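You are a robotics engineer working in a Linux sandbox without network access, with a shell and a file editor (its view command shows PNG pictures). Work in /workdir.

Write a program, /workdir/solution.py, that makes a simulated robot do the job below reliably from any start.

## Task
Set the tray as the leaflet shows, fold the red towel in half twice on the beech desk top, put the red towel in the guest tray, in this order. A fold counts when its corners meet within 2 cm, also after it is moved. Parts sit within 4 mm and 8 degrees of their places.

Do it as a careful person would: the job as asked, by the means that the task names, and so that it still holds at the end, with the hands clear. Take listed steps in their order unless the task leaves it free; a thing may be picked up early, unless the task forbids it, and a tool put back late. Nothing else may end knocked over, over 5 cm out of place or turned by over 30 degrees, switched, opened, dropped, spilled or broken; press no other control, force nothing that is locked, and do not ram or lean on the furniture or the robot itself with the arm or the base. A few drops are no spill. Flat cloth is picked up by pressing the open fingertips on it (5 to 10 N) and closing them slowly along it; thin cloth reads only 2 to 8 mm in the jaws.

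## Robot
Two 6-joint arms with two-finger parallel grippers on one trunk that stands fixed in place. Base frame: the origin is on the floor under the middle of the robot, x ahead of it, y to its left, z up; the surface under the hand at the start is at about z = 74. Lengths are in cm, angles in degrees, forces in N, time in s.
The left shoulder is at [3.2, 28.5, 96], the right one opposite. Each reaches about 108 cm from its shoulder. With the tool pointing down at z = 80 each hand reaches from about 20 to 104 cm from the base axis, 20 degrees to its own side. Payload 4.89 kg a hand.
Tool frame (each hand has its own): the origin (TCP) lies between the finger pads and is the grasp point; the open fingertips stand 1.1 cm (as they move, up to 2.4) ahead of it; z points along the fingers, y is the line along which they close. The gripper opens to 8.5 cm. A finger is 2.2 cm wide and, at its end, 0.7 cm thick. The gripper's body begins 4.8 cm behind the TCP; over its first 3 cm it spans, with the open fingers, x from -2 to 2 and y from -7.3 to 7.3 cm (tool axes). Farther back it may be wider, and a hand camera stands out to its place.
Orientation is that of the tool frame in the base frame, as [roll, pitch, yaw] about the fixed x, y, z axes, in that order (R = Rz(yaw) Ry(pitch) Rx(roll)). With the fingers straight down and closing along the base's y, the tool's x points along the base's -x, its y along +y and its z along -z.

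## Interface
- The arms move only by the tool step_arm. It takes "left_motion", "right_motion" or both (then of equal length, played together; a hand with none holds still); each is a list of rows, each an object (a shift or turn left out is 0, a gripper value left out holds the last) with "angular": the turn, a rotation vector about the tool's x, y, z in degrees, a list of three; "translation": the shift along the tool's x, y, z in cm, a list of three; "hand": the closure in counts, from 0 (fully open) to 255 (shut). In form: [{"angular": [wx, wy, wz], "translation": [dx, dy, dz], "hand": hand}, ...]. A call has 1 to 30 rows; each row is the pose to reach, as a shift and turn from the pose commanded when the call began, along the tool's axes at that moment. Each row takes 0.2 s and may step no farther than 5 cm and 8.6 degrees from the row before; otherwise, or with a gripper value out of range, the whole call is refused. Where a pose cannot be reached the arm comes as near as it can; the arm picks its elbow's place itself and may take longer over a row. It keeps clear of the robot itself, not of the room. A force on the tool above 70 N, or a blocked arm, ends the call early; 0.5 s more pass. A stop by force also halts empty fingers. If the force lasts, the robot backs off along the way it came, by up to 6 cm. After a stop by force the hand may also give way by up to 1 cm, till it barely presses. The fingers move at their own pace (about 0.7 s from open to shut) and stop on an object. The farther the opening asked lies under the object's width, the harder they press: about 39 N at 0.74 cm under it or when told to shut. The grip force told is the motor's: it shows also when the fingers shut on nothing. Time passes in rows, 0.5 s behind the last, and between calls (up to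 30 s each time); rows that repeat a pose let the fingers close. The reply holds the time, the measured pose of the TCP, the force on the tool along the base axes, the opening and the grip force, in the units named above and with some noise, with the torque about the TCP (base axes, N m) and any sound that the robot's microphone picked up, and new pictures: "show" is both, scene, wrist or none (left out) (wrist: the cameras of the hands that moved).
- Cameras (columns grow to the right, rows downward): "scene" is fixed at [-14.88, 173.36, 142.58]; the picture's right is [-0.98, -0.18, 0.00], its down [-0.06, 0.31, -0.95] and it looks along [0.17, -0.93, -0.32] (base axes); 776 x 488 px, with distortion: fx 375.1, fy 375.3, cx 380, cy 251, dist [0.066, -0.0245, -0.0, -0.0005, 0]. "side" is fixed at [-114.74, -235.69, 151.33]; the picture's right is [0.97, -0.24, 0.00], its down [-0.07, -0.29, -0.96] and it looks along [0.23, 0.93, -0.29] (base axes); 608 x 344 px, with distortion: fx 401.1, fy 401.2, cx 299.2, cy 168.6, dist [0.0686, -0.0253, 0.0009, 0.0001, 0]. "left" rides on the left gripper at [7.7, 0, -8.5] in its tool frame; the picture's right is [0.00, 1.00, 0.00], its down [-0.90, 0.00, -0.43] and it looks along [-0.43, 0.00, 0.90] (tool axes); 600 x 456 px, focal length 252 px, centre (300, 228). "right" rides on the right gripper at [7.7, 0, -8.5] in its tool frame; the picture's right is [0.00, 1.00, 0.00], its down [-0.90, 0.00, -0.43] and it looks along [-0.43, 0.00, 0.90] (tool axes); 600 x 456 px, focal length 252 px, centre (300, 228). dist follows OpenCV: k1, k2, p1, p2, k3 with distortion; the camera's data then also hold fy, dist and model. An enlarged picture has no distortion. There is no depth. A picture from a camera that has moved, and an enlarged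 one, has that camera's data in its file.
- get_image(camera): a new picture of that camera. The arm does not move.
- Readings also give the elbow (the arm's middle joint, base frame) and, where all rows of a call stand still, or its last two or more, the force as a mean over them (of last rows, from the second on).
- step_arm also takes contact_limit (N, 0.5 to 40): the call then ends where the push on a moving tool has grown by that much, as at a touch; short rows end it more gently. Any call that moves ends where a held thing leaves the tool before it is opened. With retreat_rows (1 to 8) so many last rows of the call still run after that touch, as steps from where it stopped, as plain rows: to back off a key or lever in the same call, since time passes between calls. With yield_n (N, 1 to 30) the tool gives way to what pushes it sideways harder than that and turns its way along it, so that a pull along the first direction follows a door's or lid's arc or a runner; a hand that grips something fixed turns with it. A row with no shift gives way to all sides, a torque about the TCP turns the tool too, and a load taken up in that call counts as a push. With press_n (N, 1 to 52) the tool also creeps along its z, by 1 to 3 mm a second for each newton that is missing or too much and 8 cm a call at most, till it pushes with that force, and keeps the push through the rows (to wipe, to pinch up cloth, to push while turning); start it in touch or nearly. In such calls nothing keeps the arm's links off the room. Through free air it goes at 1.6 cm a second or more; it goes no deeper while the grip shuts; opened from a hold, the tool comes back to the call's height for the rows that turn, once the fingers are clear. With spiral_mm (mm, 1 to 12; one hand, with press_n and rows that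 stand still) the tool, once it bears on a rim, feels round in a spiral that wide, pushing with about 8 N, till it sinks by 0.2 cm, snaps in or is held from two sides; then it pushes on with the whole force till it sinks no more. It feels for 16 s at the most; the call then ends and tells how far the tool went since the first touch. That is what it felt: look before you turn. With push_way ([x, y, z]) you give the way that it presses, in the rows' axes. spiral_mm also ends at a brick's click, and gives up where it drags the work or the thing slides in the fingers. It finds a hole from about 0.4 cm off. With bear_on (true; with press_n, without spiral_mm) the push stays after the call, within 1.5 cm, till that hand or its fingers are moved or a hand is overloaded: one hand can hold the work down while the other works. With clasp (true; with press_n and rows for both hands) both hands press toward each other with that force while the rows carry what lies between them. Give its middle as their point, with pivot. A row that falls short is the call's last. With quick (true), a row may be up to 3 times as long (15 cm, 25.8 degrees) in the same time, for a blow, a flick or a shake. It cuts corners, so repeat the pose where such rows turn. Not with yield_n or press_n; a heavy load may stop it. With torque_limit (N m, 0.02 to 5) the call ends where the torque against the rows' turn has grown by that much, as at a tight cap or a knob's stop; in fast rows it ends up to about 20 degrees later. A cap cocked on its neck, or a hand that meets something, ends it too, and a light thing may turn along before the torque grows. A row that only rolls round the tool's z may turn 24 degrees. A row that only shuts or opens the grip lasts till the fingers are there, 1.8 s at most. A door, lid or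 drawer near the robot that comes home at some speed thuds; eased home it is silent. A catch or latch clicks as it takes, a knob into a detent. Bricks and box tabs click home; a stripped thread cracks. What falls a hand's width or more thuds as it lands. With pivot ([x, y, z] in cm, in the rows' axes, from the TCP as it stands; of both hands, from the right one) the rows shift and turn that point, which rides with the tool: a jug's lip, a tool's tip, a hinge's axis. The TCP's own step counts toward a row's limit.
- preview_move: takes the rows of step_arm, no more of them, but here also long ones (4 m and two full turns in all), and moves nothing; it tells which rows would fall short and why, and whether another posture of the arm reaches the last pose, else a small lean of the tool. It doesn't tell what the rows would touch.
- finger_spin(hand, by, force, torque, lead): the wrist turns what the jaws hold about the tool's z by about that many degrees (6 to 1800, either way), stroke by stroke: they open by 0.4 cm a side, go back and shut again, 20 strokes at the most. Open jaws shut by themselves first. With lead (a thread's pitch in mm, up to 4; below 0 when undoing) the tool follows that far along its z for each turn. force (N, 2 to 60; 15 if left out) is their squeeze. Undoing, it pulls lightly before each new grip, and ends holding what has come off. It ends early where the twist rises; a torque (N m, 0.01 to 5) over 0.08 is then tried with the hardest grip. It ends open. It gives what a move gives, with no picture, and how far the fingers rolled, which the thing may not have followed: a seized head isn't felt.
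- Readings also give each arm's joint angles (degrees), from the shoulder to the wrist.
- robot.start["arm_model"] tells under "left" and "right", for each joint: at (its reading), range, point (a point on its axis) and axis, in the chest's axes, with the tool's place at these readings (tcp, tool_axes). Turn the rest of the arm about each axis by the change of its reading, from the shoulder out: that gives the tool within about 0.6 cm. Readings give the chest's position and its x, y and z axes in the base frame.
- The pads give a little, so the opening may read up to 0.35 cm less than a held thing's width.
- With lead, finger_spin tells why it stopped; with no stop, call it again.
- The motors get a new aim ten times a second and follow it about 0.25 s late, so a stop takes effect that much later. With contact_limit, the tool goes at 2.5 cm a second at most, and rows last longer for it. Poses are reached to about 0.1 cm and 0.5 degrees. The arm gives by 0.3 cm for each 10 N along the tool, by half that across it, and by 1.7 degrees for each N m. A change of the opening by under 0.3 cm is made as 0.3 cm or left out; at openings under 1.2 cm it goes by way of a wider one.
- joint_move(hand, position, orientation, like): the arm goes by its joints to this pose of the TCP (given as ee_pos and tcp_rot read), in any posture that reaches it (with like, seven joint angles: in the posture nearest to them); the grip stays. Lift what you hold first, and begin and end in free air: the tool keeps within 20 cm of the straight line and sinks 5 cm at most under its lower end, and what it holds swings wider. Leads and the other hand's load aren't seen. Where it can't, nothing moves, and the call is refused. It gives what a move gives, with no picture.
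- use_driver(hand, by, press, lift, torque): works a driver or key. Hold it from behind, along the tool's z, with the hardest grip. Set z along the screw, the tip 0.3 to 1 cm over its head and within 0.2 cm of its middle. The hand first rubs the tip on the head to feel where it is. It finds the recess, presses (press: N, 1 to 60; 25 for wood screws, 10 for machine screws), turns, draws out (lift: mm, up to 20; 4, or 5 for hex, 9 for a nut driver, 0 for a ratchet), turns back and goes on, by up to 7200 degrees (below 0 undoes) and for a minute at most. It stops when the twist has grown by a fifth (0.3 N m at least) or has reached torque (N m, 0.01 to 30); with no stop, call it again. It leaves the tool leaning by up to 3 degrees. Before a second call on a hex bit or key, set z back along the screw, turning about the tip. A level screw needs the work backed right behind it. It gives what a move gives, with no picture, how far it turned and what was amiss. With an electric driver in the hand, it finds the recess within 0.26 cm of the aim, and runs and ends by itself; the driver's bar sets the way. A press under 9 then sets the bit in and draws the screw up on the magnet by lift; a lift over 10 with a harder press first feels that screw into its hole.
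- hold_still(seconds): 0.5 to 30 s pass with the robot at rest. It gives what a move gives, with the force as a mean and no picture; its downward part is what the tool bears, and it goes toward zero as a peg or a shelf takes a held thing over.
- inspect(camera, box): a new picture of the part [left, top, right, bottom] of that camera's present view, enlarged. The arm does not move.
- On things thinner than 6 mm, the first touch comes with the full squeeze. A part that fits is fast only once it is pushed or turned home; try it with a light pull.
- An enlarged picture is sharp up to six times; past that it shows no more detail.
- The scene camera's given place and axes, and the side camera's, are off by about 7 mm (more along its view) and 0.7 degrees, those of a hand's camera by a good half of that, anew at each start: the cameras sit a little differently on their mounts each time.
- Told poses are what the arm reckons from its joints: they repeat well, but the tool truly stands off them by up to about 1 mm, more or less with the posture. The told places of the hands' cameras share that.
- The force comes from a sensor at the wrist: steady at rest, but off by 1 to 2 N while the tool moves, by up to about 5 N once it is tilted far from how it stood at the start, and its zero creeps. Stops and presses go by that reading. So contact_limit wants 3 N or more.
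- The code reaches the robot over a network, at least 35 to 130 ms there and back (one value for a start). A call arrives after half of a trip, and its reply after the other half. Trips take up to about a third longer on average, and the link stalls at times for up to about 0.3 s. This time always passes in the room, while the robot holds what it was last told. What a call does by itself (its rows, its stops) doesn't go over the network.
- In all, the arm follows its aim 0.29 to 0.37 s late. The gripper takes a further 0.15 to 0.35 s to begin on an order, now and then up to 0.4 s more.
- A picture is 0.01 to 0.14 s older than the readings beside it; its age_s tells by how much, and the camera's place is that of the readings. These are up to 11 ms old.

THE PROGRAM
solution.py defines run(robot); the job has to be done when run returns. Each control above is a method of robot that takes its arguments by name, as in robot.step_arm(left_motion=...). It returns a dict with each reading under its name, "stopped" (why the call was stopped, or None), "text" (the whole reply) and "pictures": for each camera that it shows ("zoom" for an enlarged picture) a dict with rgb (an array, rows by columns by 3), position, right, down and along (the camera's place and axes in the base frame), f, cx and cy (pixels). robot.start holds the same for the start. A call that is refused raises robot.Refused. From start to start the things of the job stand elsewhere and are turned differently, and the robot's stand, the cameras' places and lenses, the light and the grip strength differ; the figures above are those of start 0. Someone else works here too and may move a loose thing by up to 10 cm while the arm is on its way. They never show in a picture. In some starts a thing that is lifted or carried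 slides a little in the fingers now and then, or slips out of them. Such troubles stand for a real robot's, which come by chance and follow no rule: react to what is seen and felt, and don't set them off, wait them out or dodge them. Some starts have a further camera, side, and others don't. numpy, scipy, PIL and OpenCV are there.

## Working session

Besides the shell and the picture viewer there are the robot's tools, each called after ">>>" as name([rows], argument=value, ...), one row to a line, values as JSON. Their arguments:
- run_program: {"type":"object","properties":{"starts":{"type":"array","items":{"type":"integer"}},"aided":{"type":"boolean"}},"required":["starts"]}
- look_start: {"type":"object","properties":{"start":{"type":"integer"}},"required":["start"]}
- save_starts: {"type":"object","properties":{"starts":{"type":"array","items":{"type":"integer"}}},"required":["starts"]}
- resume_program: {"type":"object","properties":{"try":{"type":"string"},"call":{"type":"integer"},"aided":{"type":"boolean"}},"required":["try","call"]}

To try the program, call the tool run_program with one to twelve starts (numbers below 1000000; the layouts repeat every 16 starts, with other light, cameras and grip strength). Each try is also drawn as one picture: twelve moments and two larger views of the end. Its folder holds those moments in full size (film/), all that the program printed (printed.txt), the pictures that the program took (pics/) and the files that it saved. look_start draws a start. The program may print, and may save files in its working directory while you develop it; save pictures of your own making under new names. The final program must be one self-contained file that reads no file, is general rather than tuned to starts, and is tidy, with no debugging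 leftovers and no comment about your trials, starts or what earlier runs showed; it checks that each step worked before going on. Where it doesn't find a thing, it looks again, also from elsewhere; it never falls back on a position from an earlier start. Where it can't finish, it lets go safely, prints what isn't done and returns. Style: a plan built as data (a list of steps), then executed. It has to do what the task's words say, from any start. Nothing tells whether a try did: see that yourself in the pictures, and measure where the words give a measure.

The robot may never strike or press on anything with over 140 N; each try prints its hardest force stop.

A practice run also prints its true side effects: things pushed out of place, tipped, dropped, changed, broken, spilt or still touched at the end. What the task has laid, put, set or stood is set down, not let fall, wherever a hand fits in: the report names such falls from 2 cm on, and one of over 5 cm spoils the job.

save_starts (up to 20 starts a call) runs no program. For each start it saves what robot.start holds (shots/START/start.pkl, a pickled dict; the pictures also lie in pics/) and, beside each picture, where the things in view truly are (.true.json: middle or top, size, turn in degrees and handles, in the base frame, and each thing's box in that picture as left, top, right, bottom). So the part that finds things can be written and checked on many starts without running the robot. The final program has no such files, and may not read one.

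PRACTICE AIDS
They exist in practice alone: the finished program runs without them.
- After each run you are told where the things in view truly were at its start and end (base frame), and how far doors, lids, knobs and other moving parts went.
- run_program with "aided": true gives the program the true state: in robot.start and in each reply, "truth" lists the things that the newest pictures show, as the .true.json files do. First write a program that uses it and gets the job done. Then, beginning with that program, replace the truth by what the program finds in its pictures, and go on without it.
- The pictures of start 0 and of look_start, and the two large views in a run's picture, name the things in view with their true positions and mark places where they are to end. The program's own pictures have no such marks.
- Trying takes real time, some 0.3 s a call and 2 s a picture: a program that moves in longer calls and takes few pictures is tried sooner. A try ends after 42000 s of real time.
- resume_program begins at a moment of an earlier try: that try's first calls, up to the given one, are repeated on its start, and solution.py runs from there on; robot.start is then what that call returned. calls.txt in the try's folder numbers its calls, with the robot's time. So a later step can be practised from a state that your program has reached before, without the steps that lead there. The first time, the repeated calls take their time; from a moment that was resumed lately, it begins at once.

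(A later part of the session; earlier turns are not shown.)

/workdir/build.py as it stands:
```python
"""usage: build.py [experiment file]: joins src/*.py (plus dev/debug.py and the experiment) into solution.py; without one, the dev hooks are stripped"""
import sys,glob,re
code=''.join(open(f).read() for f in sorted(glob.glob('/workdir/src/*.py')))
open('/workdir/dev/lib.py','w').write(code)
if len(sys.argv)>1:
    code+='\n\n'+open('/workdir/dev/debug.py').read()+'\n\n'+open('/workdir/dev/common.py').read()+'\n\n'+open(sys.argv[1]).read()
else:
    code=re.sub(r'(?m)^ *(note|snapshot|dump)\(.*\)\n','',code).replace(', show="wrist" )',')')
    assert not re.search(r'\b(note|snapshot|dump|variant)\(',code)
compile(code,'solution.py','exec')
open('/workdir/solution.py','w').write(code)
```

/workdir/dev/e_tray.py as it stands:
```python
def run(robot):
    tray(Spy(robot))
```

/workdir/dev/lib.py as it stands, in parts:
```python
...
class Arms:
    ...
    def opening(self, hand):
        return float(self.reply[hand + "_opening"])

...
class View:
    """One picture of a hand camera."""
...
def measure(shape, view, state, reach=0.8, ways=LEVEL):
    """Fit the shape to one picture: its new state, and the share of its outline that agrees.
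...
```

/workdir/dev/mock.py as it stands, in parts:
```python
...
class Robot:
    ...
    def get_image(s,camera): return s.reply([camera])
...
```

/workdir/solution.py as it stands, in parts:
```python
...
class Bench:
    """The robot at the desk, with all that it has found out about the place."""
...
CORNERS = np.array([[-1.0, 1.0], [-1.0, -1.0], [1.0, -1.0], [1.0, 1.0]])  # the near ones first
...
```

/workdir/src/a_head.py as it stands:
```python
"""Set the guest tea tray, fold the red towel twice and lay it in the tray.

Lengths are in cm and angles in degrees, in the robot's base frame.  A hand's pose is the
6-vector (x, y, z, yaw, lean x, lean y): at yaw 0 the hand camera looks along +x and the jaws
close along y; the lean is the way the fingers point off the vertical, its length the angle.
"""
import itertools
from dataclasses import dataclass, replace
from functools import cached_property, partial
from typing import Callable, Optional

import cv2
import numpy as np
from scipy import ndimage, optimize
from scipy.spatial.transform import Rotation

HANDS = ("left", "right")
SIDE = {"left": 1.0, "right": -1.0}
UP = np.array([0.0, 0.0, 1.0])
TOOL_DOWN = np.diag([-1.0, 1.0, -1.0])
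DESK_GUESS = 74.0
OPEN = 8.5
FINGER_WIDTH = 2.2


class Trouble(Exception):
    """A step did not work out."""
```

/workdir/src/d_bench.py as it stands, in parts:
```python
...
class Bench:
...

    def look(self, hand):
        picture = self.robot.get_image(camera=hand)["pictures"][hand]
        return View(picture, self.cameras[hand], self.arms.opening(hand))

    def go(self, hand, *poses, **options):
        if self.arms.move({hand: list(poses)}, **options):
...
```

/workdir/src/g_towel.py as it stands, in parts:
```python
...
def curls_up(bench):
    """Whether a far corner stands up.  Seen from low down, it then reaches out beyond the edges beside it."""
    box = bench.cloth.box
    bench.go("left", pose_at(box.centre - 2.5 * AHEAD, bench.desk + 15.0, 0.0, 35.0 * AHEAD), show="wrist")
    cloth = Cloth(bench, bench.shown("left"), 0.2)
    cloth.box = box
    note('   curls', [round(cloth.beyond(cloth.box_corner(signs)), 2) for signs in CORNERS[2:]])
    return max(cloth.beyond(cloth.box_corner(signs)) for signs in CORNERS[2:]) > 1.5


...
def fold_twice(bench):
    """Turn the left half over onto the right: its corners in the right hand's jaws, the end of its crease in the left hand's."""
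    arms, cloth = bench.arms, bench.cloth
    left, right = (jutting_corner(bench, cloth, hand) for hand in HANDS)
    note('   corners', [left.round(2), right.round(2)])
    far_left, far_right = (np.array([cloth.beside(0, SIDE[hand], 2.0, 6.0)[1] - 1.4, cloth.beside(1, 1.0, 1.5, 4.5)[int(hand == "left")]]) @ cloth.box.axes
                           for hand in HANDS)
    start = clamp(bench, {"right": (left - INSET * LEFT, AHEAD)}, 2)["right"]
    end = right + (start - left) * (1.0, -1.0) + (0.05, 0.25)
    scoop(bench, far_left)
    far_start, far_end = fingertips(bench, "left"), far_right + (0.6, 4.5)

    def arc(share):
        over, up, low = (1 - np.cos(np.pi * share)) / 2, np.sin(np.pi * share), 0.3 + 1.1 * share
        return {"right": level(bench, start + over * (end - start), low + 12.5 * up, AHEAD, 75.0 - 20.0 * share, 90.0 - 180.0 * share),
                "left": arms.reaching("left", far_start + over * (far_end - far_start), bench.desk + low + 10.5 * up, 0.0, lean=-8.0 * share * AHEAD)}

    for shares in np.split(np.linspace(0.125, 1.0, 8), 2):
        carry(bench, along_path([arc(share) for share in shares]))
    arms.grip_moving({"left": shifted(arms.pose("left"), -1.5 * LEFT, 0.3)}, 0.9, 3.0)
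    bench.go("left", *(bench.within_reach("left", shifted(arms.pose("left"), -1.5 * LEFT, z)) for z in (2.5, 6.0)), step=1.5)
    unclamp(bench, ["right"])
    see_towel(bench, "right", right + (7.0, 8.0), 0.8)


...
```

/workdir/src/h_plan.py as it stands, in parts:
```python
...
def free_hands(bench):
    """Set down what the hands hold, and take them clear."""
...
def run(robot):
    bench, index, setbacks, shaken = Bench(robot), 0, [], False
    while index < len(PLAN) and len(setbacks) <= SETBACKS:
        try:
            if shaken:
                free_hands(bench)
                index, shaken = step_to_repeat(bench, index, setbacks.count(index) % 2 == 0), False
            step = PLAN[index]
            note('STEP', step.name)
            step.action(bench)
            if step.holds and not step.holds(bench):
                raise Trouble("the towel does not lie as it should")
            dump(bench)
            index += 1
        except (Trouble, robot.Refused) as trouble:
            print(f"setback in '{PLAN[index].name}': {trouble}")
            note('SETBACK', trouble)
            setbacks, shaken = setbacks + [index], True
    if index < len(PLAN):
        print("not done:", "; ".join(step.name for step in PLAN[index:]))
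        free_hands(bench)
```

```bash
cd /workdir && cat src/e_tray.py; cat dev/debug.py | head -120; cat dev/e_all.py
```

```text
# ---------------------------------------------------------------- setting the tray

@dataclass(frozen=True)
class Seat:
    """One step of the leaflet: a part, what it goes into, and how high it then stands in that."""

    part: Round
    base: Round
    rise: float
    yaw: float = 0.0


@dataclass
class Hold:
    """How a part sits in the right hand: its foot in the tool frame, and the pitch that stands it upright."""

    foot: np.ndarray
    pitch: float

    def pose(self, xy, z, yaw):
        pose = pose_at(xy, z, yaw, self.pitch * heading(yaw))
        pose[:3] -= axes_of(pose) @ self.foot
        return pose

    def state(self, pose):
        return np.append(pose[:3] + axes_of(pose) @ self.foot, pose[4:] - self.pitch * heading(pose[3]))


OVER_PARTS = CUP.height + 1.6
BESIDE_SEAT = np.array([-1.5, 7.5, 0.0])
SQUEEZE = 0.8  # how far under a part's width the jaws are told to close


def grasp_pose(part, foot, yaw, pitch):
    return tip_pose(foot, foot[2] + part.tips, part.width, yaw, pitch * heading(yaw))


def choose_grasp(bench, seat):
    """A yaw that keeps the fingers clear of the other parts, and the least pitch that reaches both ends."""
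    part, foot = seat.part, bench.places[seat.part]
    target = bench.places[seat.base] + seat.rise * UP

    def room(yaw):
        jaws, least = across(heading(yaw)), 2.0
        for other in PARTS:
            offset, top = bench.places[other][:2] - foot[:2], bench.places[other][2] + other.height - foot[2]
            for half_span, half_width, low in ((part.width / 2 + 2.5, 1.2, part.tips - 0.5), (6.3, 2.0, part.tips + 3.0)):
                if other is not part and top > low:
                    nearest = jaws * np.clip(offset @ jaws, -half_span, half_span)
                    least = min(least, gap(offset, nearest) - half_width - other.face[1])
        return least - 0.004 * abs(yaw - seat.yaw)

    for pitch in (0.0, 5.0, 10.0, 15.0, 20.0, 25.0):
        def reaches(place, yaw, lift):
            return bench.arms.spare_reach("right", shifted(grasp_pose(part, place, yaw, pitch), z=lift)) > 1.5

        yaws = [yaw for yaw in np.arange(-90.0, 91.0, 10.0) if reaches(foot, yaw, OVER_PARTS - part.tips)]
        roomy = yaws and room(max(yaws, key=room)) > 0.3 - pitch / 25
        if roomy and reaches(target, seat.yaw, 7.0) and reaches(target + BESIDE_SEAT, 0.0, 7.0):
            return max(yaws, key=room), pitch
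    raise Trouble(f"the {part.name} or its place is out of reach")


def sight(bench, shape, view, within):
    """The shape's foot as a close view shows it, at most so far from where it was; None if it is not there."""
    was = bench.places[shape]
    others = [place for other, place in bench.places.items() if other.colour == shape.colour and gap(place, was) > 4.0]
    guess, score = spot(shape, [view], was[2], near=was, within=within, taken=others)
    fits = [measure(shape, view, upright(foot), 0.7) for foot in ([was, guess] if score > 0.2 else [was])]
    state, share = max(fits, key=lambda fit: fit[1])
    note('   sight', shape.name, state[:3].round(2), 'was', was.round(2), 'share %.2f score %.2f' % (share, score))
    return state[:3] if share > 0.38 else None


def ground(bench, xy):
    """The height of what a part stands on at this place: the tray's floor or the desk."""
    offset = xy[:2] - bench.rings()
    return bench.desk + TRAY_FLOOR * (-30.3 < offset[0] < 6.0 and abs(offset[1]) < 10.0)


def search(bench, part):
    """The state of a part that is not where it was.  Look under the hand, then from further sides, and closely at each guess."""
    others = [bench.places[other] for other in PARTS if other is not part and other.colour == part.colour]
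    part = replace(part, colour=part.colour.replace("grey", "light grey"))  # it may lie on the dark grey tray
    for xy, yaw in ((bench.arms.pose("right")[:2], 0.0), ((78.0, -25.0), 0.0), ((74.0, -4.0), 20.0), ((70.0, -45.0), -20.0)):
        guess, score = spot(part, [bench.view_from("right", xy, 30.0, yaw)], bench.desk, taken=others)
        note('   search', part.name, guess.round(2), 'score %.2f' % score)
        if score > 0.25:
            views = [bench.view_from("right", guess[:2] + (3.0, aside), 19.0) for aside in (-8.0, 8.0)]
            state, score = how_it_lies(part, views, np.append(guess[:2], ground(bench, guess)))
            note('   lies', state.round(2), 'score %.2f' % score)
            if score > 0.8:
                return state
    raise Trouble(f"the {part.name} is not to be found")


def check_hold(bench, part):
    if not bench.arms.holds_part("right"):
        raise Trouble(f"the {part.name} is not in the jaws")


def let_down(bench):
    """Lower the right hand till what it holds bears on something, and open the jaws."""
    arms = bench.arms
    arms.move({"right": [shifted(arms.pose("right"), z=bench.desk - arms.pose("right")[2])]}, step=0.3, contact_limit=3.5)
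    arms.grip(["right"], arms.opening("right") + 0.4, arms.opening("right") + 1.8)


def tip_up(bench, part, state):
    """Take a part that has tipped over across its axis, and set it down on free desk top with the hand pitched.

    That stands it up from its side, or lays it on its side from its head.  Where the hand camera would
    be in the way of this, the part is only turned round.
    """
    arms, belt, width = bench.arms, posed(part.belt * UP, state), 2 * part.face[1]
    xy, shoulder = bench.bare_spot((bench.front + 15.0, -3.0), part), arms.links["right"]["shoulder"][:2]
    outward, facing = bearing(belt[:2] - shoulder), bearing(xy - shoulder) + 140.0
    twist = wrap(bearing(state[3:]) - outward)
    yaw = outward + (twist if abs(twist) < (100.0 if belt[0] > bench.front + 22.0 else 165.0) else wrap(twist + 180.0))
    ahead, tilt = heading(yaw), state[3:] @ heading(yaw)
    grasp = arms.reaching("right", belt[:2] + 0.55 * ahead, max(belt[2] - 1.2, ground(bench, belt) + 0.15), yaw, width, 22.0 * ahead)
    above = bench.within_reach("right", shifted(grasp, z=OVER_PARTS))
    bench.go("right", bench.raised("right", 16.0), above, shifted(grasp, z=5.5), opening=min(width + 3.0, OPEN))
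    arms.move({"right": [grasp]}, contact_limit=6.0)
    arms.grip(["right"], width + 0.5, width - SQUEEZE)
    check_hold(bench, part)
    pitch, grasp = np.clip(tilt, 0.0, 57.0 + grasp[4:] @ ahead), arms.pose("right")
    turn = Rotation.from_euler("z", facing - yaw, degrees=True).as_matrix() @ swing(-pitch * ahead)
    goal = resting(part, xy, bench.desk, (tilt - pitch) * heading(facing))
    down = pose_of(goal[:3] + turn @ (grasp[:3] - state[:3]), turn @ axes_of(grasp), facing)
    note('   tip_up', grasp.round(1), down.round(1))
    transit = [above, pose_at(down, above[2], yaw)] if gap(grasp, down) > 6.0 else [shifted(grasp, z=3.0)]
    bench.go("right", *transit, pose_at(down, down[2] + 3.5, facing), shifted(down, z=2.5), shifted(down, z=1.0), step=3.0)
    let_down(bench)
    back = shifted(arms.pose("right"), -4.0 * axes_of(down)[:2, 2], 4.0)
    bench.go("right", back, shifted(back, z=12.0), pose_at(down, bench.desk + 24.0), step=3.0)


def find_again(bench, part):
    """Find a part that is not where it was, and stand it up if it has tipped over."""
    for _ in range(5):
        if bench.arms.holds_part("right"):
            let_down(bench)
        bench.go("right", bench.raised("right", 17.0), opening=OPEN)
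        state = search(bench, part)
        bench.places[part] = state[:3]
        if not np.any(state[3:]):
            return
        tip_up(bench, part, state)
    raise Trouble(f"the {part.name} does not stay upright")


def pick(bench, seat):
    """Take the part, and return how it is held."""
    arms, part = bench.arms, seat.part
    for _ in range(4):
        aim, (yaw, pitch) = bench.places[part], choose_grasp(bench, seat)
        above = shifted(grasp_pose(part, aim, yaw, pitch), z=OVER_PARTS - part.tips)
        transit = shifted(above, z=max(0.0, min(arms.pose("right")[2], bench.desk + 16.0) - above[2]))
        bench.go("right", bench.within_reach("right", transit), above, opening=OPEN, show="wrist")
        foot = sight(bench, part, bench.shown("right"), 11.0)
        if foot is None:
            raise Trouble(f"the {part.name} is not where it was")
        bench.places[part] = foot
        if gap(foot, aim) < 1.0:
            break
    above = shifted(above, foot - aim)
    bench.go("right", above, opening=min(part.width + 3.0, OPEN))
    if arms.move({"right": [grasp_pose(part, foot, yaw, pitch)]}, contact_limit=6.0, show="wrist"):
        raise Trouble(f"the fingers met something on the way down to the {part.name}")
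    state, share = measure(part, bench.shown("right"), upright(foot), 0.6)
    note('   between', (state[:3] - foot).round(2), 'share %.2f' % share)
    if share < 0.25:
        raise Trouble(f"the {part.name} is not between the fingers")
    if gap(state, foot) > 0.25:
        foot = bench.places[part] = state[:3]
        bench.go("right", grasp_pose(part, foot, yaw, pitch))
    arms.grip(["right"], part.width + 0.5, part.width - SQUEEZE)
    check_hold(bench, part)
    pose = arms.measured("right")
    return Hold(axes_of(pose).T @ (foot - pose[:3]) * [1.0, 0.0, 1.0], pitch)


def carry_height(bench, part, start, end):
    """The lowest height of the part's foot that clears the tray's rim and all parts near the way."""
    height, way = bench.desk + 3.2, end[:2] - start[:2]
    for other in PARTS:
        place = bench.places[other]
        nearest = start[:2] + way * np.clip((place[:2] - start[:2]) @ way / max(way @ way, 1e-6), 0.0, 1.0)
        distance = gap(place, nearest)
        if other is not part and distance < 10.5:
            height = max(height, place[2] + other.height + 1.3 - (0.0 if distance < 7.0 else part.tips))
    return height


def has_slid(bench, part, hold):
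    """See in the newest picture whether the part has slid or swung in the fingers; if so, update the hold."""
    check_hold(bench, part)
    pose, view = bench.arms.measured("right"), bench.shown("right")
    ahead, expected = heading(pose[3]), hold.state(pose)
    ways = np.array([[*ahead, 0.0, 0.0, 0.0], [0.0, 0.0, 1.0, 0.0, 0.0], [*(0.26 * part.tips * ahead), 0.0, *(15.0 * ahead)]])
    state, share = measure(part, view, expected, 0.2)
    loose, loose_share = measure(part, view, expected, 1.2, ways)
    note('   held', part.name, (state - expected).round(2), '%.2f' % share, (loose - expected).round(2), '%.2f' % loose_share)
    if loose_share > 1.3 * share + 0.05:
        state, share = loose, loose_share
    if share < 0.25 or np.linalg.norm((state - expected) * [1.0, 1.0, 0.6, 0.06, 0.06]) < 0.25:
        return False
    hold.foot = axes_of(pose).T @ (state[:3] - pose[:3]) * [1.0, 0.0, 1.0]
    hold.pitch = float((pose[4:] - state[3:]) @ ahead)
    return True


def sight_base(bench, seat, hold, height):
    """Hold the part beside its seat and see where that is.  The tray's other things move with it."""
    for lift in (0.0, 6.0, 12.0):
        was = bench.places[seat.base]
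        pose = bench.within_reach("right", hold.pose(was + BESIDE_SEAT, height + lift, 0.0), 0.5)
        bench.go("right", pose, step=3.0, show="wrist")
        has_slid(bench, seat.part, hold)
        foot = sight(bench, seat.base, bench.shown("right"), 2.0 + lift)
        if foot is not None:
            for shape in RINGS + tuple(bench.seated):
                bench.places[shape] = bench.places[shape] + (foot - was)
            return
    raise Trouble(f"the {seat.base.name} is not where it was")


def place(bench, seat, hold):
    """Carry the held part over and let it down into its seat."""
    arms, part, start = bench.arms, seat.part, bench.places[seat.part]
    rim = bench.places[seat.base][2] + seat.base.height
    height = carry_height(bench, part, start, bench.places[seat.base] + BESIDE_SEAT)
    bench.go("right", shifted(arms.pose("right"), z=height - start[2]), step=3.0)
    height = max(height, rim + 1.5)
    for attempt in range(3):
        sight_base(bench, seat, hold, height)
        target = bench.places[seat.base] + seat.rise * UP
        bench.go("right", *(hold.pose(target, z, seat.yaw) for z in (height, rim + 0.9)), step=2.5, show="wrist")
        if has_slid(bench, part, hold):
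            bench.go("right", hold.pose(target, rim + 0.9, seat.yaw), step=2.5)
        seated = hold.pose(target, target[2], seat.yaw)
        if not (target[2] + 1.0 < rim and arms.move({"right": [shifted(seated, z=0.8)]}, contact_limit=4.0)):
            arms.move({"right": [shifted(seated, z=-0.8)]}, step=0.25, contact_limit=3.5)
        check_hold(bench, part)
        note('   seat error', (arms.pose("right") - seated).round(2))
        if arms.pose("right")[2] < seated[2] + 0.3:
            break
        if attempt == 2:
            arms.rest(["right"], press_n=6.0, spiral_mm=4.0)
        else:
            bench.go("right", hold.pose(target, height, seat.yaw), step=2.5)
    bench.places[part] = hold.state(arms.pose("right"))[:3]
    release(bench, part)


def release(bench, part):
    bench.arms.grip(["right"], part.width + 0.4, part.width + 1.8)
    bench.go("right", shifted(bench.arms.pose("right"), z=part.height - part.tips + 2.5), step=2.5, show="wrist")


def put_back(bench, hold, foot):
    """Stand a held part on the desk again where it came from."""
    yaw, high = bench.arms.pose("right")[3], bench.desk + 12.0
    bench.go("right", bench.raised("right", 12.0 + hold.foot[2]), *(hold.pose(foot, z, yaw) for z in (high, foot[2] + 2.0)), step=3.0)
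    let_down(bench)


def is_seated(bench, seat, view):
    target = upright(bench.places[seat.base] + seat.rise * UP)
    state, share = measure(seat.part, view, target, 0.5)
    loose, loose_share = measure(seat.part, view, state, 0.2, np.diag([1.0, 1.0, 1.0, 10.0, 10.0])[2:])
    note('   seated?', seat.part.name, (state - target).round(2), '%.2f' % share, (loose - target).round(2), '%.2f' % loose_share)
    if share > 0.3:
        bench.places[seat.part] = state[:3]
    return share > 0.4 and gap(state, target) < 0.35 and np.linalg.norm(loose[3:]) < 6.0


def set_part(bench, seat):
    """Seat one part, and see that it sits."""
    part, hold, source, lost = seat.part, None, None, False
    for _ in range(7):
        try:
            if hold and bench.arms.holds_part("right"):
                put_back(bench, hold, source)
            hold = None
            if lost:
                find_again(bench, part)
            hold, source, lost = pick(bench, seat), bench.places[part], False
            place(bench, seat, hold)
            if is_seated(bench, seat, bench.shown("right")):
                bench.seated.append(part)
                return
        except Trouble as trouble:
            print("once more:", trouble)
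            lost = True
    raise Trouble(f"the {part.name} could not be seated")
import time, pickle, os, sys
def truth(r):
    t=r.get('truth') or []
    if isinstance(t,dict): t=t.get('things',t)
    return {(x['name']+('_top' if 'top' in x else '')):x for x in t}
class Spy:
    """Logs every call to log.txt and keeps every reply that has pictures."""
    def __init__(s,robot):
        s.robot=robot; s.start=robot.start; s.Refused=robot.Refused; s.n=0; s.t0=time.time(); s.f=open('log.txt','a'); s.truth=truth(robot.start)
        Spy.me=s
    def note(s,*a):
        print(*a,file=s.f,flush=True)
    def __getattr__(s,name):
        def call(**k):
            if name=='step_arm' and 'show' not in k and getattr(s,'watch',True):
                f=sys._getframe(1); names=[]
                while f: names.append(f.f_code.co_name); f=f.f_back
                if {'fold_once','fold_twice','stow_towel'}&set(names) and {'carry','unclamp','clamp'}&set(names) and 'grip_moving' not in names: k['show']='wrist'
            r=getattr(s.robot,name)(**k); s.n+=1
            line='#%d %.0fs %s'%(s.n,time.time()-s.t0,name)
            if 't' in r: line+=' t=%.1f'%r['t']
            for h in HANDS:
                if h+'_motion' in k and h+'_ee_pos' in r:
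                    line+=' | %s%d %s %s F%s o%.2f g%.0f'%(h[0],len(k[h+'_motion']),r[h+'_ee_pos'],r[h+'_tcp_rot'],r[h+'_force'],r[h+'_opening'],r[h+'_grasp_force'])
            line+=' '+' '.join('%s=%s'%(a,b) for a,b in k.items() if 'motion' not in a)
            if r.get('stopped'): line+=' STOP '+r['stopped'][:70]
            extra=[l for l in r['text'].split('\n') if not l.startswith(('t:','left_','right_','chest','left joints','right joints','stopped')) and ' times; ' not in l and l.strip()]
            if extra: line+=' TEXT '+' / '.join(extra)[:300]
            s.note(line)
            if r.get('pictures'):
                pickle.dump(r,open('reply_%03d.pkl'%s.n,'wb'))
                T=truth(r); s.truth.update(T)
                t=T.get('red towel')
                if t and (t['own_corners']!=getattr(s,'was',None)):
                    s.was=t['own_corners']; s.note('      towel',t['own_corners'],t['lies_open'],t['top_z'])
            return r
        return call
def note(*a): Spy.me.note(*a)
SETBACKS=6
_run=run
_spread=spread_towel
class Enough(Exception): pass
def spread_once(bench):
    bench.nspread=getattr(bench,'nspread',0)+1
    if bench.nspread>5: raise Enough()
    _spread(bench)
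PLAN=[Step(s.name,spread_once,s.holds) if s.action is _spread else s for s in PLAN]
def scene_zoom(bench,xyz,half=22.0):
    try:
        p=Spy.me.start['pictures']['scene']; A=np.array([p['right'],p['down'],p['along']]); l=A@(np.array(xyz)-p['position'])
        c=np.array([p['cx'],p['cy']])+p['f']*l[:2]/l[2]; h=np.array([1.4,1.0])*half*p['f']/l[2]
        bench.robot.inspect(camera='scene',box=[int(x) for x in (*(c-h),*(c+h))])
    except Exception as e: note('zoom',repr(e))
_carry=carry
def carry(bench,paths,**k):
    _carry(bench,paths,**k)
    if False:
        p=bench.arms.pose('right'); scene_zoom(bench,(p[0],p[1],(p[2]+bench.desk)/2),max(16.0,(p[2]-bench.desk)/2+8))
_turn=turn_over
def turn_over(bench):
    bench.nturn=getattr(bench,'nturn',0)+1
    if bench.nturn>10: raise Enough()
    _turn(bench)
def run(robot):
    try: _run(Spy(robot))
    except Enough: print('stopped instead of spreading again')
def variant(n,k=0):
    v=(int(abs(Spy.me.start['left_ee_pos'][0]*100+Spy.me.start['right_ee_pos'][1]*100))//(7**k))%n
    note('   variant',k,v); return v
```

```bash
cd /workdir && python - <<'E'
import re
p='src/g_towel.py'; s=open(p).read()
s=s.replace("for signs in CORNERS[2:]) > 1.5\n","for signs in CORNERS[2:]) > 1.1\n")
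s=s.replace("(1.0, -1.0) + (0.05, 0.25)","(1.0, -1.0) + (0.15, 0.25)")
open(p,'w').write(s)
p='src/h_plan.py'; s=open(p).read()
s=s.replace("""    bench, index, setbacks, shaken = Bench(robot), 0, [], False
""","""    bench, index, setbacks, shaken = Bench(robot), 0, [], False
    mishaps = (Trouble, robot.Refused, ValueError, IndexError)  # the last two: a picture shows nothing to measure
""")
s=s.replace("except (Trouble, robot.Refused) as trouble:","except mishaps as trouble:")
s=s.replace("""PLAN[index:]))
        free_hands(bench)
""","""PLAN[index:]))
        with suppress(*mishaps):
            free_hands(bench)
""")
open(p,'w').write(s)
p='src/a_head.py'; s=open(p).read()
s=s.replace("import itertools\n","import itertools\nfrom contextlib import suppress\n")
open(p,'w').write(s)
E
python build.py dev/e_all.py && python dev/mock.py 57.3 -45 1 | tail -5; python build.py && python -m pyflakes solution.py 2>&1 | head; wc -l solution.py; grep -n "note\|snapshot\|dump" solution.py; awk 'length>150' solution.py | wc -l; tail -40 solution.py
```

```text
lay it in the tray True 244
[-1.  1.] [-0.47  0.47 -0.74]
[-1. -1.] [-0.47 -0.47 -0.74]
[ 1. -1.] [ 0.47 -0.47 -0.74]
[1. 1.] [ 0.47  0.47 -0.74]
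python3.13: No module named pyflakes
1807 solution.py
1
    for hand in reversed(HANDS):
        if hand not in aloft:
            arms.grip([hand], max(arms.opening(hand), 5.0))
            along = axes_of(arms.pose(hand))[:, 2]
            back = bench.within_reach(hand, shifted(arms.pose(hand), -5.0 * along[:2], -5.0 * along[2]))
            high = bench.within_reach(hand, shifted(back, z=max(bench.desk + 18.0 - back[2], 0.0)))
            arms.move({hand: [back, high, bench.parked(hand)]}, step=3.5)
    for hand in aloft:
        lay_on_desk(bench, hand)


def step_to_repeat(bench, index, afresh):
    """After a setback: the last step up to this one that can start from the towel as it now lies, or else its first."""
    if PLAN[index - 1].holds and PLAN[index].holds:
        see_towel(bench, "right", bench.cloth.box.centre, 0.5)
        while PLAN[index - 1].holds and (afresh or not PLAN[index - 1].holds(bench)):
            index -= 1
    return index


def run(robot):
    bench, index, setbacks, shaken = Bench(robot), 0, [], False
    mishaps = (Trouble, robot.Refused, ValueError, IndexError)  # the last two: a picture shows nothing to measure
    while index < len(PLAN) and len(setbacks) <= SETBACKS:
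        try:
            if shaken:
                free_hands(bench)
                index, shaken = step_to_repeat(bench, index, setbacks.count(index) % 2 == 0), False
            step = PLAN[index]
            step.action(bench)
            if step.holds and not step.holds(bench):
                raise Trouble("the towel does not lie as it should")
            index += 1
        except mishaps as trouble:
            print(f"setback in '{PLAN[index].name}': {trouble}")
            setbacks, shaken = setbacks + [index], True
    if index < len(PLAN):
        print("not done:", "; ".join(step.name for step in PLAN[index:]))
        with suppress(*mishaps):
            free_hands(bench)
```

```bash
cd /workdir && python build.py && wc -l solution.py && grep -n "> 1.1$\|0.15, 0.25\|suppress" solution.py && python - <<'E'
import ast,collections
src=open('/workdir/solution.py').read(); t=ast.parse(src)
names=collections.Counter(n.id for n in ast.walk(t) if isinstance(n,ast.Name) and isinstance(n.ctx,ast.Load))
attrs=collections.Counter(n.attr for n in ast.walk(t) if isinstance(n,ast.Attribute) and isinstance(n.ctx,ast.Load))
for n in t.body:
    if isinstance(n,(ast.FunctionDef,ast.ClassDef)) and not names[n.name]: print('unused',n.name)
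    if isinstance(n,ast.Assign):
        for x in ast.walk(n.targets[0]):
            if isinstance(x,ast.Name) and not names[x.id]: print('unused const',x.id)
    if isinstance(n,ast.ClassDef):
        for m in n.body:
            if isinstance(m,ast.FunctionDef) and not attrs[m.name] and not m.name.startswith('__'): print('unused method',n.name,m.name)
for f in ast.walk(t):
    if isinstance(f,ast.FunctionDef):
        loads={n.id for n in ast.walk(f) if isinstance(n,ast.Name) and isinstance(n.ctx,ast.Load)}
        stores={n.id for n in ast.walk(f) if isinstance(n,ast.Name) and isinstance(n.ctx,ast.Store)}|{a.arg for a in f.args.args}
        u=stores-loads-{'_','self'}
        if u: print(f.name,'unused',u)
st={n.attr for n in ast.walk(t) if isinstance(n,ast.Attribute) and isinstance(n.ctx,ast.Store)}
print('attrs never read',[a for a in st if not attrs[a]])
E
```

```text
1807 solution.py
8:from contextlib import suppress
313:            return (1 - ramp(np.abs(blue - red), 0.15, 0.25)) * (1 - ramp(red + 0.65 * blue, 0.08, 0.16))
1541:    return max(cloth.beyond(cloth.box_corner(signs)) for signs in CORNERS[2:]) > 1.1
1661:    end = right + (start - left) * (1.0, -1.0) + (0.15, 0.25)
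1806:        with suppress(*mishaps):
unused method Bench look
unused run
is_seated unused {'loose_share'}
attrs never read []
```

```bash
cd /workdir && python - <<'E'
p='src/d_bench.py'; s=open(p).read()
old='''    def look(self, hand):
        picture = self.robot.get_image(camera=hand)["pictures"][hand]
        return View(picture, self.cameras[hand], self.arms.opening(hand))

'''
assert old in s
s=s.replace(old,''); open(p,'w').write(s)
p='src/e_tray.py'; s=open(p).read()
s=s.replace("    loose, loose_share = measure(seat.part, view, state, 0.2,","    loose, _ = measure(seat.part, view, state, 0.2,")
s=s.replace(", (loose - target).round(2), '%.2f' % loose_share)",", (loose - target).round(2))")
open(p,'w').write(s)
E
grep -n "\.look(" dev/*.py | grep -v "^dev/lib" | head -5; python build.py && python -c "import solution"
```

```text
dev/e_x.py:114:    cloth=Cloth(bench,bench.look('right'),0.4); y=cloth.box().centre[1]
```

>>> run_program(starts=[160,161,162,163,164,165,166,167,168,169,170,171])

```text
start 160: the program ran to its end; ended at 406 s after 161 calls; force stops 0; side effects: none; picture: runs/062_start160/film.png
truly, at the start (base frame, cm): clay cup middle [91.3, -10.9, 77.6], turned -79.0 degrees; tea strainer middle [79.3, -21.7, 76.4], turned -9.0 degrees; clay lid middle [60.8, -13.8, 75.5], turned -113.0 degrees; sugar pot middle [68.9, -14.8, 76.8], turned -89.0 degrees; red towel middle [72.8, 24.9, 75.5], its own corners [[66.2, 23.9, 74.1], [69.5, 15.1, 74.1], [86.0, 35.8, 74.1], [71.0, 42.4, 74.1]], 42% lying open; beech desk top top [87.8, -6.0, 74.0], turned -90.0 degrees; guest tray top [74.0, -40.5, 74.5], turned -90.0 degrees; guest tray middle [79.6, -40.5, 75.0], turned -90.0 degrees
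truly, at the end (base frame, cm): clay cup middle [92.1, -44.9, 78.1], turned -79.0 degrees; tea strainer middle [92.2, -44.8, 80.1], turned -10.0 degrees; clay lid middle [92.2, -44.7, 83.4], turned -113.0 degrees; sugar pot middle [92.1, -35.5, 77.3], turned -83.0 degrees; red towel middle [74.1, -40.1, 74.9], its own corners [[64.2, -34.8, 74.7], [64.5, -34.3, 74.6], [64.2, -33.7, 75.6], [64.5, -34.1, 75.3]], 27% lying open; beech desk top top [87.8, -6.0, 74.0], turned -90.0 degrees; guest tray top [74.0, -40.5, 74.5], turned -90.0 degrees; guest tray middle [79.6, -40.5, 75.0], turned -90.0 degrees

start 161: the program ran to its end; ended at 570 s after 212 calls; force stops 0; side effects: none; picture: runs/062_start161/film.png
truly, at the start (base frame, cm): clay cup middle [71.5, -27.1, 77.6], turned 155.0 degrees; tea strainer middle [82.7, -26.7, 76.4], turned -173.0 degrees; clay lid middle [64.7, -17.9, 75.5], turned 22.0 degrees; sugar pot middle [87.7, -17.9, 76.8], turned -62.0 degrees; red towel middle [80.9, 11.9, 75.8], its own corners [[72.4, 11.2, 75.2], [78.4, 2.6, 74.1], [93.9, 21.7, 74.1], [77.5, 28.7, 74.1]], 42% lying open; beech desk top top [87.8, -11.0, 74.0], turned -90.0 degrees; guest tray top [74.0, -45.5, 74.5], turned -90.0 degrees; guest tray middle [79.6, -45.5, 75.0], turned -90.0 degrees
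truly, at the end (base frame, cm): clay cup middle [92.1, -50.0, 78.1], turned 155.0 degrees; tea strainer middle [92.1, -49.8, 80.1], turned -173.0 degrees; clay lid middle [92.1, -49.7, 83.4], turned 21.0 degrees; sugar pot middle [92.1, -40.4, 77.3], turned -56.0 degrees; red towel middle [74.1, -45.8, 75.2], its own corners [[64.2, -39.6, 74.6], [64.5, -40.4, 74.8], [64.1, -40.3, 75.0], [64.4, -40.0, 75.1]], 26% lying open; beech desk top top [87.8, -11.0, 74.0], turned -90.0 degrees; guest tray top [74.0, -45.5, 74.5], turned -90.0 degrees; guest tray middle [79.6, -45.5, 75.0], turned -90.0 degrees

start 162: the program ran to its end; ended at 498 s after 188 calls; force stops 0; side effects: none; picture: runs/062_start162/film.png
truly, at the start (base frame, cm): clay cup middle [92.0, -15.7, 77.6], turned 84.0 degrees; tea strainer middle [73.7, -0.6, 76.4], turned 70.0 degrees; clay lid middle [74.0, -18.0, 75.5], turned 50.0 degrees; sugar pot middle [88.1, -7.7, 76.8], turned 123.0 degrees; red towel middle [75.7, 28.5, 75.7], its own corners [[67.7, 24.5, 74.1], [75.7, 18.7, 74.1], [79.2, 41.4, 74.1], [66.3, 33.5, 74.1]], 32% lying open; beech desk top top [87.8, -1.0, 74.0], turned -90.0 degrees; guest tray top [74.0, -35.5, 74.5], turned -90.0 degrees; guest tray middle [79.6, -35.5, 75.0], turned -90.0 degrees
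truly, at the end (base frame, cm): clay cup middle [92.2, -40.0, 78.1], turned 99.0 degrees; tea strainer middle [92.1, -39.8, 80.1], turned 74.0 degrees; clay lid middle [92.2, -39.8, 83.4], turned 56.0 degrees; sugar pot middle [92.0, -30.5, 77.3], turned 128.0 degrees; red towel middle [73.7, -35.4, 75.2], its own corners [[64.4, -28.5, 74.6], [64.3, -29.1, 75.0], [63.9, -29.4, 75.0], [64.3, -29.3, 75.3]], 25% lying open; beech desk top top [87.8, -1.0, 74.0], turned -90.0 degrees; guest tray top [74.0, -35.5, 74.5], turned -90.0 degrees; guest tray middle [79.6, -35.5, 75.0], turned -90.0 degrees
setback in 'lay it in the tray': the jaws did not close on all layers of the towel

start 163: the program ran to its end; ended at 1013 s after 376 calls; force stops 0; side effects: none; picture: runs/062_start163/film.png
truly, at the start (base frame, cm): clay cup middle [82.2, -17.9, 77.6], turned -1.0 degrees; tea strainer middle [72.3, -5.4, 76.4], turned -6.0 degrees; clay lid middle [65.8, -24.4, 75.5], turned 88.0 degrees; sugar pot middle [87.5, -24.8, 76.8], turned 178.0 degrees; red towel middle [78.1, 27.8, 75.8], its own corners [[70.7, 29.1, 74.1], [73.6, 19.3, 74.1], [90.2, 36.5, 74.1], [80.0, 42.7, 74.2]], 33% lying open; beech desk top top [87.8, -6.0, 74.0], turned -90.0 degrees; guest tray top [74.0, -40.5, 74.5], turned -90.0 degrees; guest tray middle [79.6, -40.5, 75.0], turned -90.0 degrees
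truly, at the end (base frame, cm): clay cup middle [92.1, -45.0, 78.1], turned -1.0 degrees; tea strainer middle [92.1, -44.9, 80.1], turned -6.0 degrees; clay lid middle [92.2, -44.9, 83.4], turned 83.0 degrees; sugar pot middle [92.1, -35.4, 77.3], turned -176.0 degrees; red towel middle [73.5, -40.7, 75.0], its own corners [[63.8, -34.8, 75.1], [63.9, -34.4, 75.1], [64.2, -34.0, 76.1], [64.8, -34.3, 75.8]], 27% lying open; beech desk top top [87.8, -6.0, 74.0], turned -90.0 degrees; guest tray top [74.0, -40.5, 74.5], turned -90.0 degrees; guest tray middle [79.6, -40.5, 75.0], turned -90.0 degrees
setback in 'lay it in the tray': the towel does not lie as it should

start 164: the program ran to its end; ended at 519 s after 191 calls; force stops 0; side effects: none; picture: runs/062_start164/film.png
truly, at the start (base frame, cm): clay cup middle [89.7, -16.5, 77.6], turned 9.0 degrees; tea strainer middle [76.1, -21.8, 76.4], turned -131.0 degrees; clay lid middle [64.5, -9.8, 75.5], turned 168.0 degrees; sugar pot middle [78.2, -13.1, 76.8], turned -149.0 degrees; red towel middle [78.2, 17.1, 75.7], its own corners [[71.7, 15.3, 74.1], [76.5, 7.4, 74.1], [88.9, 26.3, 74.1], [73.6, 33.4, 74.1]], 36% lying open; beech desk top top [87.8, -6.0, 74.0], turned -90.0 degrees; guest tray top [74.0, -40.5, 74.5], turned -90.0 degrees; guest tray middle [79.6, -40.5, 75.0], turned -90.0 degrees
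truly, at the end (base frame, cm): clay cup middle [92.1, -45.1, 78.1], turned 9.0 degrees; tea strainer middle [92.2, -45.2, 80.1], turned -161.0 degrees; clay lid middle [92.2, -45.3, 83.4], turned 169.0 degrees; sugar pot middle [92.1, -35.5, 77.3], turned -145.0 degrees; red towel middle [74.1, -40.7, 75.4], its own corners [[64.3, -33.9, 74.7], [64.6, -34.7, 74.9], [64.5, -35.2, 75.0], [64.7, -34.5, 75.1]], 24% lying open; beech desk top top [87.8, -6.0, 74.0], turned -90.0 degrees; guest tray top [74.0, -40.5, 74.5], turned -90.0 degrees; guest tray middle [79.6, -40.5, 75.0], turned -90.0 degrees

start 165: the program ran to its end; ended at 439 s after 165 calls; force stops 0; side effects: none; picture: runs/062_start165/film.png
truly, at the start (base frame, cm): clay cup middle [84.5, -23.9, 77.6], turned -34.0 degrees; tea strainer middle [74.6, -9.5, 76.4], turned -85.0 degrees; clay lid middle [71.9, -18.8, 75.5], turned 94.0 degrees; sugar pot middle [83.0, -13.6, 76.8], turned 22.0 degrees; red towel middle [81.9, 25.1, 75.9], its own corners [[73.5, 22.8, 74.1], [80.5, 15.5, 74.1], [90.8, 37.2, 74.1], [75.0, 34.7, 75.5]], 31% lying open; beech desk top top [87.8, -6.0, 74.0], turned -90.0 degrees; guest tray top [74.0, -40.5, 74.5], turned -90.0 degrees; guest tray middle [79.6, -40.5, 75.0], turned -90.0 degrees
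truly, at the end (base frame, cm): clay cup middle [92.1, -44.9, 78.1], turned -23.0 degrees; tea strainer middle [92.1, -44.8, 80.1], turned -85.0 degrees; clay lid middle [92.2, -44.8, 83.4], turned 94.0 degrees; sugar pot middle [92.0, -35.5, 77.3], turned 27.0 degrees; red towel middle [73.5, -41.1, 75.1], its own corners [[64.6, -34.4, 75.2], [64.3, -34.4, 74.9], [63.9, -34.8, 74.8], [63.7, -35.3, 74.6]], 26% lying open; beech desk top top [87.8, -6.0, 74.0], turned -90.0 degrees; guest tray top [74.0, -40.5, 74.5], turned -90.0 degrees; guest tray middle [79.6, -40.5, 75.0], turned -90.0 degrees

start 166: the program ran to its end; ended at 583 s after 222 calls; force stops 0; side effects: none; picture: runs/062_start166/film.png
truly, at the start (base frame, cm): clay cup middle [89.5, -15.3, 77.6], turned 175.0 degrees; tea strainer middle [89.2, -4.9, 76.4], turned 32.0 degrees; clay lid middle [69.2, -18.0, 75.5], turned -125.0 degrees; sugar pot middle [79.1, -23.5, 76.8], turned -153.0 degrees; red towel middle [81.5, 23.8, 75.7], its own corners [[74.1, 16.3, 74.1], [84.9, 15.6, 74.1], [86.3, 40.2, 74.1], [69.9, 29.2, 74.1]], 37% lying open; beech desk top top [92.8, -6.0, 74.0], turned -90.0 degrees; guest tray top [79.0, -40.5, 74.5], turned -90.0 degrees; guest tray middle [84.6, -40.5, 75.0], turned -90.0 degrees
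truly, at the end (base frame, cm): clay cup middle [97.2, -45.0, 78.1], turned -154.0 degrees; tea strainer middle [97.2, -44.8, 80.1], turned 31.0 degrees; clay lid middle [97.2, -44.8, 83.4], turned -125.0 degrees; sugar pot middle [97.1, -35.4, 77.3], turned -148.0 degrees; red towel middle [78.2, -40.7, 74.9], its own corners [[68.3, -34.5, 74.8], [68.3, -34.4, 74.6], [69.1, -34.3, 75.7], [68.8, -34.5, 75.0]], 27% lying open; beech desk top top [92.8, -6.0, 74.0], turned -90.0 degrees; guest tray top [79.0, -40.5, 74.5], turned -90.0 degrees; guest tray middle [84.6, -40.5, 75.0], turned -90.0 degrees
once more: the right hand was stopped: stopped in row 4 (right hand): the held thing left the tool; the commanded pose is now the measured one
once more: the right hand was stopped: stopped in row 4 (right hand): the held thing left the tool; the commanded pose is now the measured one
setback in 'spread the towel out': the towel is not in the left hand

start 167: the program ran to its end; ended at 478 s after 174 calls; force stops 0; side effects: none; picture: runs/062_start167/film.png
truly, at the start (base frame, cm): clay cup middle [77.9, -9.0, 77.6], turned 172.0 degrees; tea strainer middle [74.5, 1.7, 76.4], turned -169.0 degrees; clay lid middle [67.6, -20.4, 75.5], turned 95.0 degrees; sugar pot middle [86.2, -10.3, 76.8], turned 37.0 degrees; red towel middle [77.7, 31.7, 75.9], its own corners [[68.5, 29.3, 74.4], [75.3, 21.2, 74.1], [89.0, 43.5, 74.1], [72.0, 47.5, 74.1]], 37% lying open; beech desk top top [87.8, -1.0, 74.0], turned -90.0 degrees; guest tray top [74.0, -35.5, 74.5], turned -90.0 degrees; guest tray middle [79.6, -35.5, 75.0], turned -90.0 degrees; guest tray leaflet middle [104.8, 0.6, 87.3], turned -86.0 degrees
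truly, at the end (base frame, cm): clay cup middle [92.1, -40.0, 78.1], turned 172.0 degrees; tea strainer middle [92.1, -40.1, 80.1], turned -169.0 degrees; clay lid middle [92.2, -40.2, 83.4], turned 95.0 degrees; sugar pot middle [92.0, -30.5, 77.3], turned 42.0 degrees; red towel middle [73.8, -35.5, 75.2], its own corners [[64.0, -29.2, 75.6], [64.0, -29.3, 75.3], [64.2, -29.8, 75.0], [64.2, -30.0, 74.6]], 26% lying open; beech desk top top [87.8, -1.0, 74.0], turned -90.0 degrees; guest tray top [74.0, -35.5, 74.5], turned -90.0 degrees; guest tray middle [79.6, -35.5, 75.0], turned -90.0 degrees
setback in 'spread the towel out': the towel is not in the left hand

start 168: the program ran to its end; ended at 489 s after 183 calls; force stops 0; side effects: none; picture: runs/062_start168/film.png
truly, at the start (base frame, cm): clay cup middle [91.0, -14.1, 77.6], turned 165.0 degrees; tea strainer middle [88.6, -4.5, 76.4], turned 30.0 degrees; clay lid middle [71.3, -16.0, 75.5], turned 136.0 degrees; sugar pot middle [73.3, 2.0, 76.8], turned 103.0 degrees; red towel middle [74.4, 28.1, 75.7], its own corners [[67.5, 28.3, 74.1], [70.7, 19.8, 74.1], [87.4, 37.3, 74.1], [75.8, 44.7, 74.1]], 36% lying open; beech desk top top [87.8, -1.0, 74.0], turned -90.0 degrees; guest tray top [74.0, -35.5, 74.5], turned -90.0 degrees; guest tray middle [79.6, -35.5, 75.0], turned -90.0 degrees
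truly, at the end (base frame, cm): clay cup middle [92.0, -39.9, 78.1], turned -176.0 degrees; tea strainer middle [92.0, -39.8, 80.1], turned 31.0 degrees; clay lid middle [91.9, -39.7, 83.4], turned 136.0 degrees; sugar pot middle [92.1, -30.4, 77.3], turned 107.0 degrees; red towel middle [73.6, -35.6, 75.1], its own corners [[63.8, -30.2, 74.8], [63.6, -30.0, 74.6], [63.9, -29.4, 75.2], [63.8, -29.4, 74.8]], 26% lying open; beech desk top top [87.8, -1.0, 74.0], turned -90.0 degrees; guest tray top [74.0, -35.5, 74.5], turned -90.0 degrees; guest tray middle [79.6, -35.5, 75.0], turned -90.0 degrees

start 169: the program ran to its end; ended at 451 s after 166 calls; force stops 0; side effects: none; picture: runs/062_start169/film.png
truly, at the start (base frame, cm): clay cup middle [91.6, -14.2, 77.6], turned 56.0 degrees; tea strainer middle [82.6, -15.1, 76.4], turned -84.0 degrees; clay lid middle [78.0, -4.6, 75.5], turned -129.0 degrees; sugar pot middle [77.2, -24.0, 76.8], turned -35.0 degrees; red towel middle [81.0, 28.8, 75.7], its own corners [[74.4, 28.1, 74.1], [77.7, 18.9, 74.1], [90.4, 40.5, 74.1], [75.4, 32.6, 74.9]], 30% lying open; beech desk top top [87.8, -6.0, 74.0], turned -90.0 degrees; guest tray top [74.0, -40.5, 74.5], turned -90.0 degrees; guest tray middle [79.6, -40.5, 75.0], turned -90.0 degrees
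truly, at the end (base frame, cm): clay cup middle [92.0, -45.1, 78.1], turned 56.0 degrees; tea strainer middle [92.0, -45.0, 80.1], turned -83.0 degrees; clay lid middle [92.2, -45.0, 83.4], turned -129.0 degrees; sugar pot middle [92.1, -35.5, 77.3], turned -30.0 degrees; red towel middle [74.2, -40.7, 75.2], its own corners [[63.7, -35.0, 74.7], [64.2, -35.4, 74.9], [64.5, -34.8, 75.2], [64.5, -34.8, 75.8]], 26% lying open; beech desk top top [87.8, -6.0, 74.0], turned -90.0 degrees; guest tray top [74.0, -40.5, 74.5], turned -90.0 degrees; guest tray middle [79.6, -40.5, 75.0], turned -90.0 degrees

start 170: the program ran to its end; ended at 418 s after 162 calls; force stops 0; side effects: none; picture: runs/062_start170/film.png
truly, at the start (base frame, cm): clay cup middle [79.5, -14.2, 77.6], turned -123.0 degrees; tea strainer middle [90.8, -11.9, 76.4], turned -154.0 degrees; clay lid middle [67.1, -9.8, 75.5], turned 21.0 degrees; sugar pot middle [75.7, -23.7, 76.8], turned 76.0 degrees; red towel middle [81.2, 21.5, 75.9], its own corners [[73.9, 20.5, 74.2], [78.0, 11.7, 74.1], [95.3, 33.2, 74.1], [76.6, 25.1, 74.6]], 32% lying open; beech desk top top [87.8, -6.0, 74.0], turned -90.0 degrees; guest tray top [74.0, -40.5, 74.5], turned -90.0 degrees; guest tray middle [79.6, -40.5, 75.0], turned -90.0 degrees
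truly, at the end (base frame, cm): clay cup middle [92.1, -44.9, 78.1], turned -129.0 degrees; tea strainer middle [92.1, -45.1, 80.1], turned -154.0 degrees; clay lid middle [92.2, -45.0, 83.4], turned 21.0 degrees; sugar pot middle [92.1, -35.5, 77.3], turned 80.0 degrees; red towel middle [74.5, -41.1, 75.3], its own corners [[65.9, -34.7, 74.7], [66.0, -34.6, 74.6], [64.5, -33.9, 75.0], [64.5, -34.1, 74.6]], 25% lying open; beech desk top top [87.8, -6.0, 74.0], turned -90.0 degrees; guest tray top [74.0, -40.5, 74.5], turned -90.0 degrees; guest tray middle [79.6, -40.5, 75.0], turned -90.0 degrees
once more: the clay cup is not where it was

start 171: the program ran to its end; ended at 542 s after 199 calls; force stops 0; side effects: none; picture: runs/062_start171/film.png
truly, at the start (base frame, cm): clay cup middle [89.7, -11.1, 77.6], turned -20.0 degrees; tea strainer middle [78.2, -8.1, 76.4], turned -60.0 degrees; clay lid middle [66.5, -16.9, 75.5], turned -71.0 degrees; sugar pot middle [65.6, -7.7, 76.8], turned 142.0 degrees; red towel middle [77.0, 30.9, 75.8], its own corners [[67.3, 29.2, 74.1], [77.1, 22.4, 74.1], [82.1, 42.1, 74.1], [67.9, 35.4, 75.8]], 29% lying open; beech desk top top [87.8, -1.0, 74.0], turned -90.0 degrees; guest tray top [74.0, -35.5, 74.5], turned -90.0 degrees; guest tray middle [79.6, -35.5, 75.0], turned -90.0 degrees
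truly, at the end (base frame, cm): clay cup middle [92.1, -39.9, 78.1], turned -17.0 degrees; tea strainer middle [92.0, -39.9, 80.1], turned -60.0 degrees; clay lid middle [92.0, -40.0, 83.4], turned -31.0 degrees; sugar pot middle [92.0, -30.5, 77.3], turned 147.0 degrees; red towel middle [73.8, -35.8, 75.2], its own corners [[63.7, -29.5, 74.6], [63.9, -30.2, 74.8], [64.2, -29.8, 74.9], [64.2, -29.6, 75.1]], 24% lying open; beech desk top top [87.8, -1.0, 74.0], turned -90.0 degrees; guest tray top [74.0, -35.5, 74.5], turned -90.0 degrees; guest tray middle [79.6, -35.5, 75.0], turned -90.0 degrees
setback in 'spread the towel out': the hands were stopped: stopped in row 3 (right hand): the held thing left the tool; the commanded pose is now the measured one
```

```bash
cd /workdir && ls runs/062_start160 runs/062_start160/film | head -40 && cat > dev/ends.py <<'E'
import sys,re,itertools,numpy as np
# paste lines "start: corners" on stdin
for l in sys.stdin:
    if not l.strip(): continue
    s,c=l.split(':',1); C=np.array(eval(c))
    d=max(np.linalg.norm(a-b) for a,b in itertools.combinations(C,2)); p=max(np.linalg.norm((a-b)[:2]) for a,b in itertools.combinations(C,2))
    print(s,'3D %.2f planar %.2f'%(d,p))
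E
python dev/ends.py <<'E'
160:[[64.2, -34.8, 74.7], [64.5, -34.3, 74.6], [64.2, -33.7, 75.6], [64.5, -34.1, 75.3]]
161:[[64.2, -39.6, 74.6], [64.5, -40.4, 74.8], [64.1, -40.3, 75.0], [64.4, -40.0, 75.1]]
162:[[64.4, -28.5, 74.6], [64.3, -29.1, 75.0], [63.9, -29.4, 75.0], [64.3, -29.3, 75.3]]
163:[[63.8, -34.8, 75.1], [63.9, -34.4, 75.1], [64.2, -34.0, 76.1], [64.8, -34.3, 75.8]]
164:[[64.3, -33.9, 74.7], [64.6, -34.7, 74.9], [64.5, -35.2, 75.0], [64.7, -34.5, 75.1]]
165:[[64.6, -34.4, 75.2], [64.3, -34.4, 74.9], [63.9, -34.8, 74.8], [63.7, -35.3, 74.6]]
166:[[68.3, -34.5, 74.8], [68.3, -34.4, 74.6], [69.1, -34.3, 75.7], [68.8, -34.5, 75.0]]
167:[[64.0, -29.2, 75.6], [64.0, -29.3, 75.3], [64.2, -29.8, 75.0], [64.2, -30.0, 74.6]]
168:[[63.8, -30.2, 74.8], [63.6, -30.0, 74.6], [63.9, -29.4, 75.2], [63.8, -29.4, 74.8]]
169:[[63.7, -35.0, 74.7], [64.2, -35.4, 74.9], [64.5, -34.8, 75.2], [64.5, -34.8, 75.8]]
170:[[65.9, -34.7, 74.7], [66.0, -34.6, 74.6], [64.5, -33.9, 75.0], [64.5, -34.1, 74.6]]
171:[[63.7, -29.5, 74.6], [63.9, -30.2, 74.8], [64.2, -29.8, 74.9], [64.2, -29.6, 75.1]]
E
```

```text
runs/062_start160:
calls.txt
film
film.png
pics
printed.txt
solution.py

runs/062_start160/film:
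00_0s.png
01_25s.png
02_51s.png
03_75s.png
04_93s.png
05_120s.png
06_145s.png
07_190s.png
08_230s.png
09_288s.png
10_337s.png
11_406s.png
160 3D 1.42 planar 1.10
161 3D 0.88 planar 0.85
162 3D 1.10 planar 1.03
163 3D 1.34 planar 1.12
164 3D 1.35 planar 1.32
165 3D 1.41 planar 1.27
166 3D 1.36 planar 0.82
167 3D 1.30 planar 0.82
168 3D 0.90 planar 0.81
169 3D 1.37 planar 0.82
170 3D 1.70 planar 1.66
171 3D 0.75 planar 0.73
```

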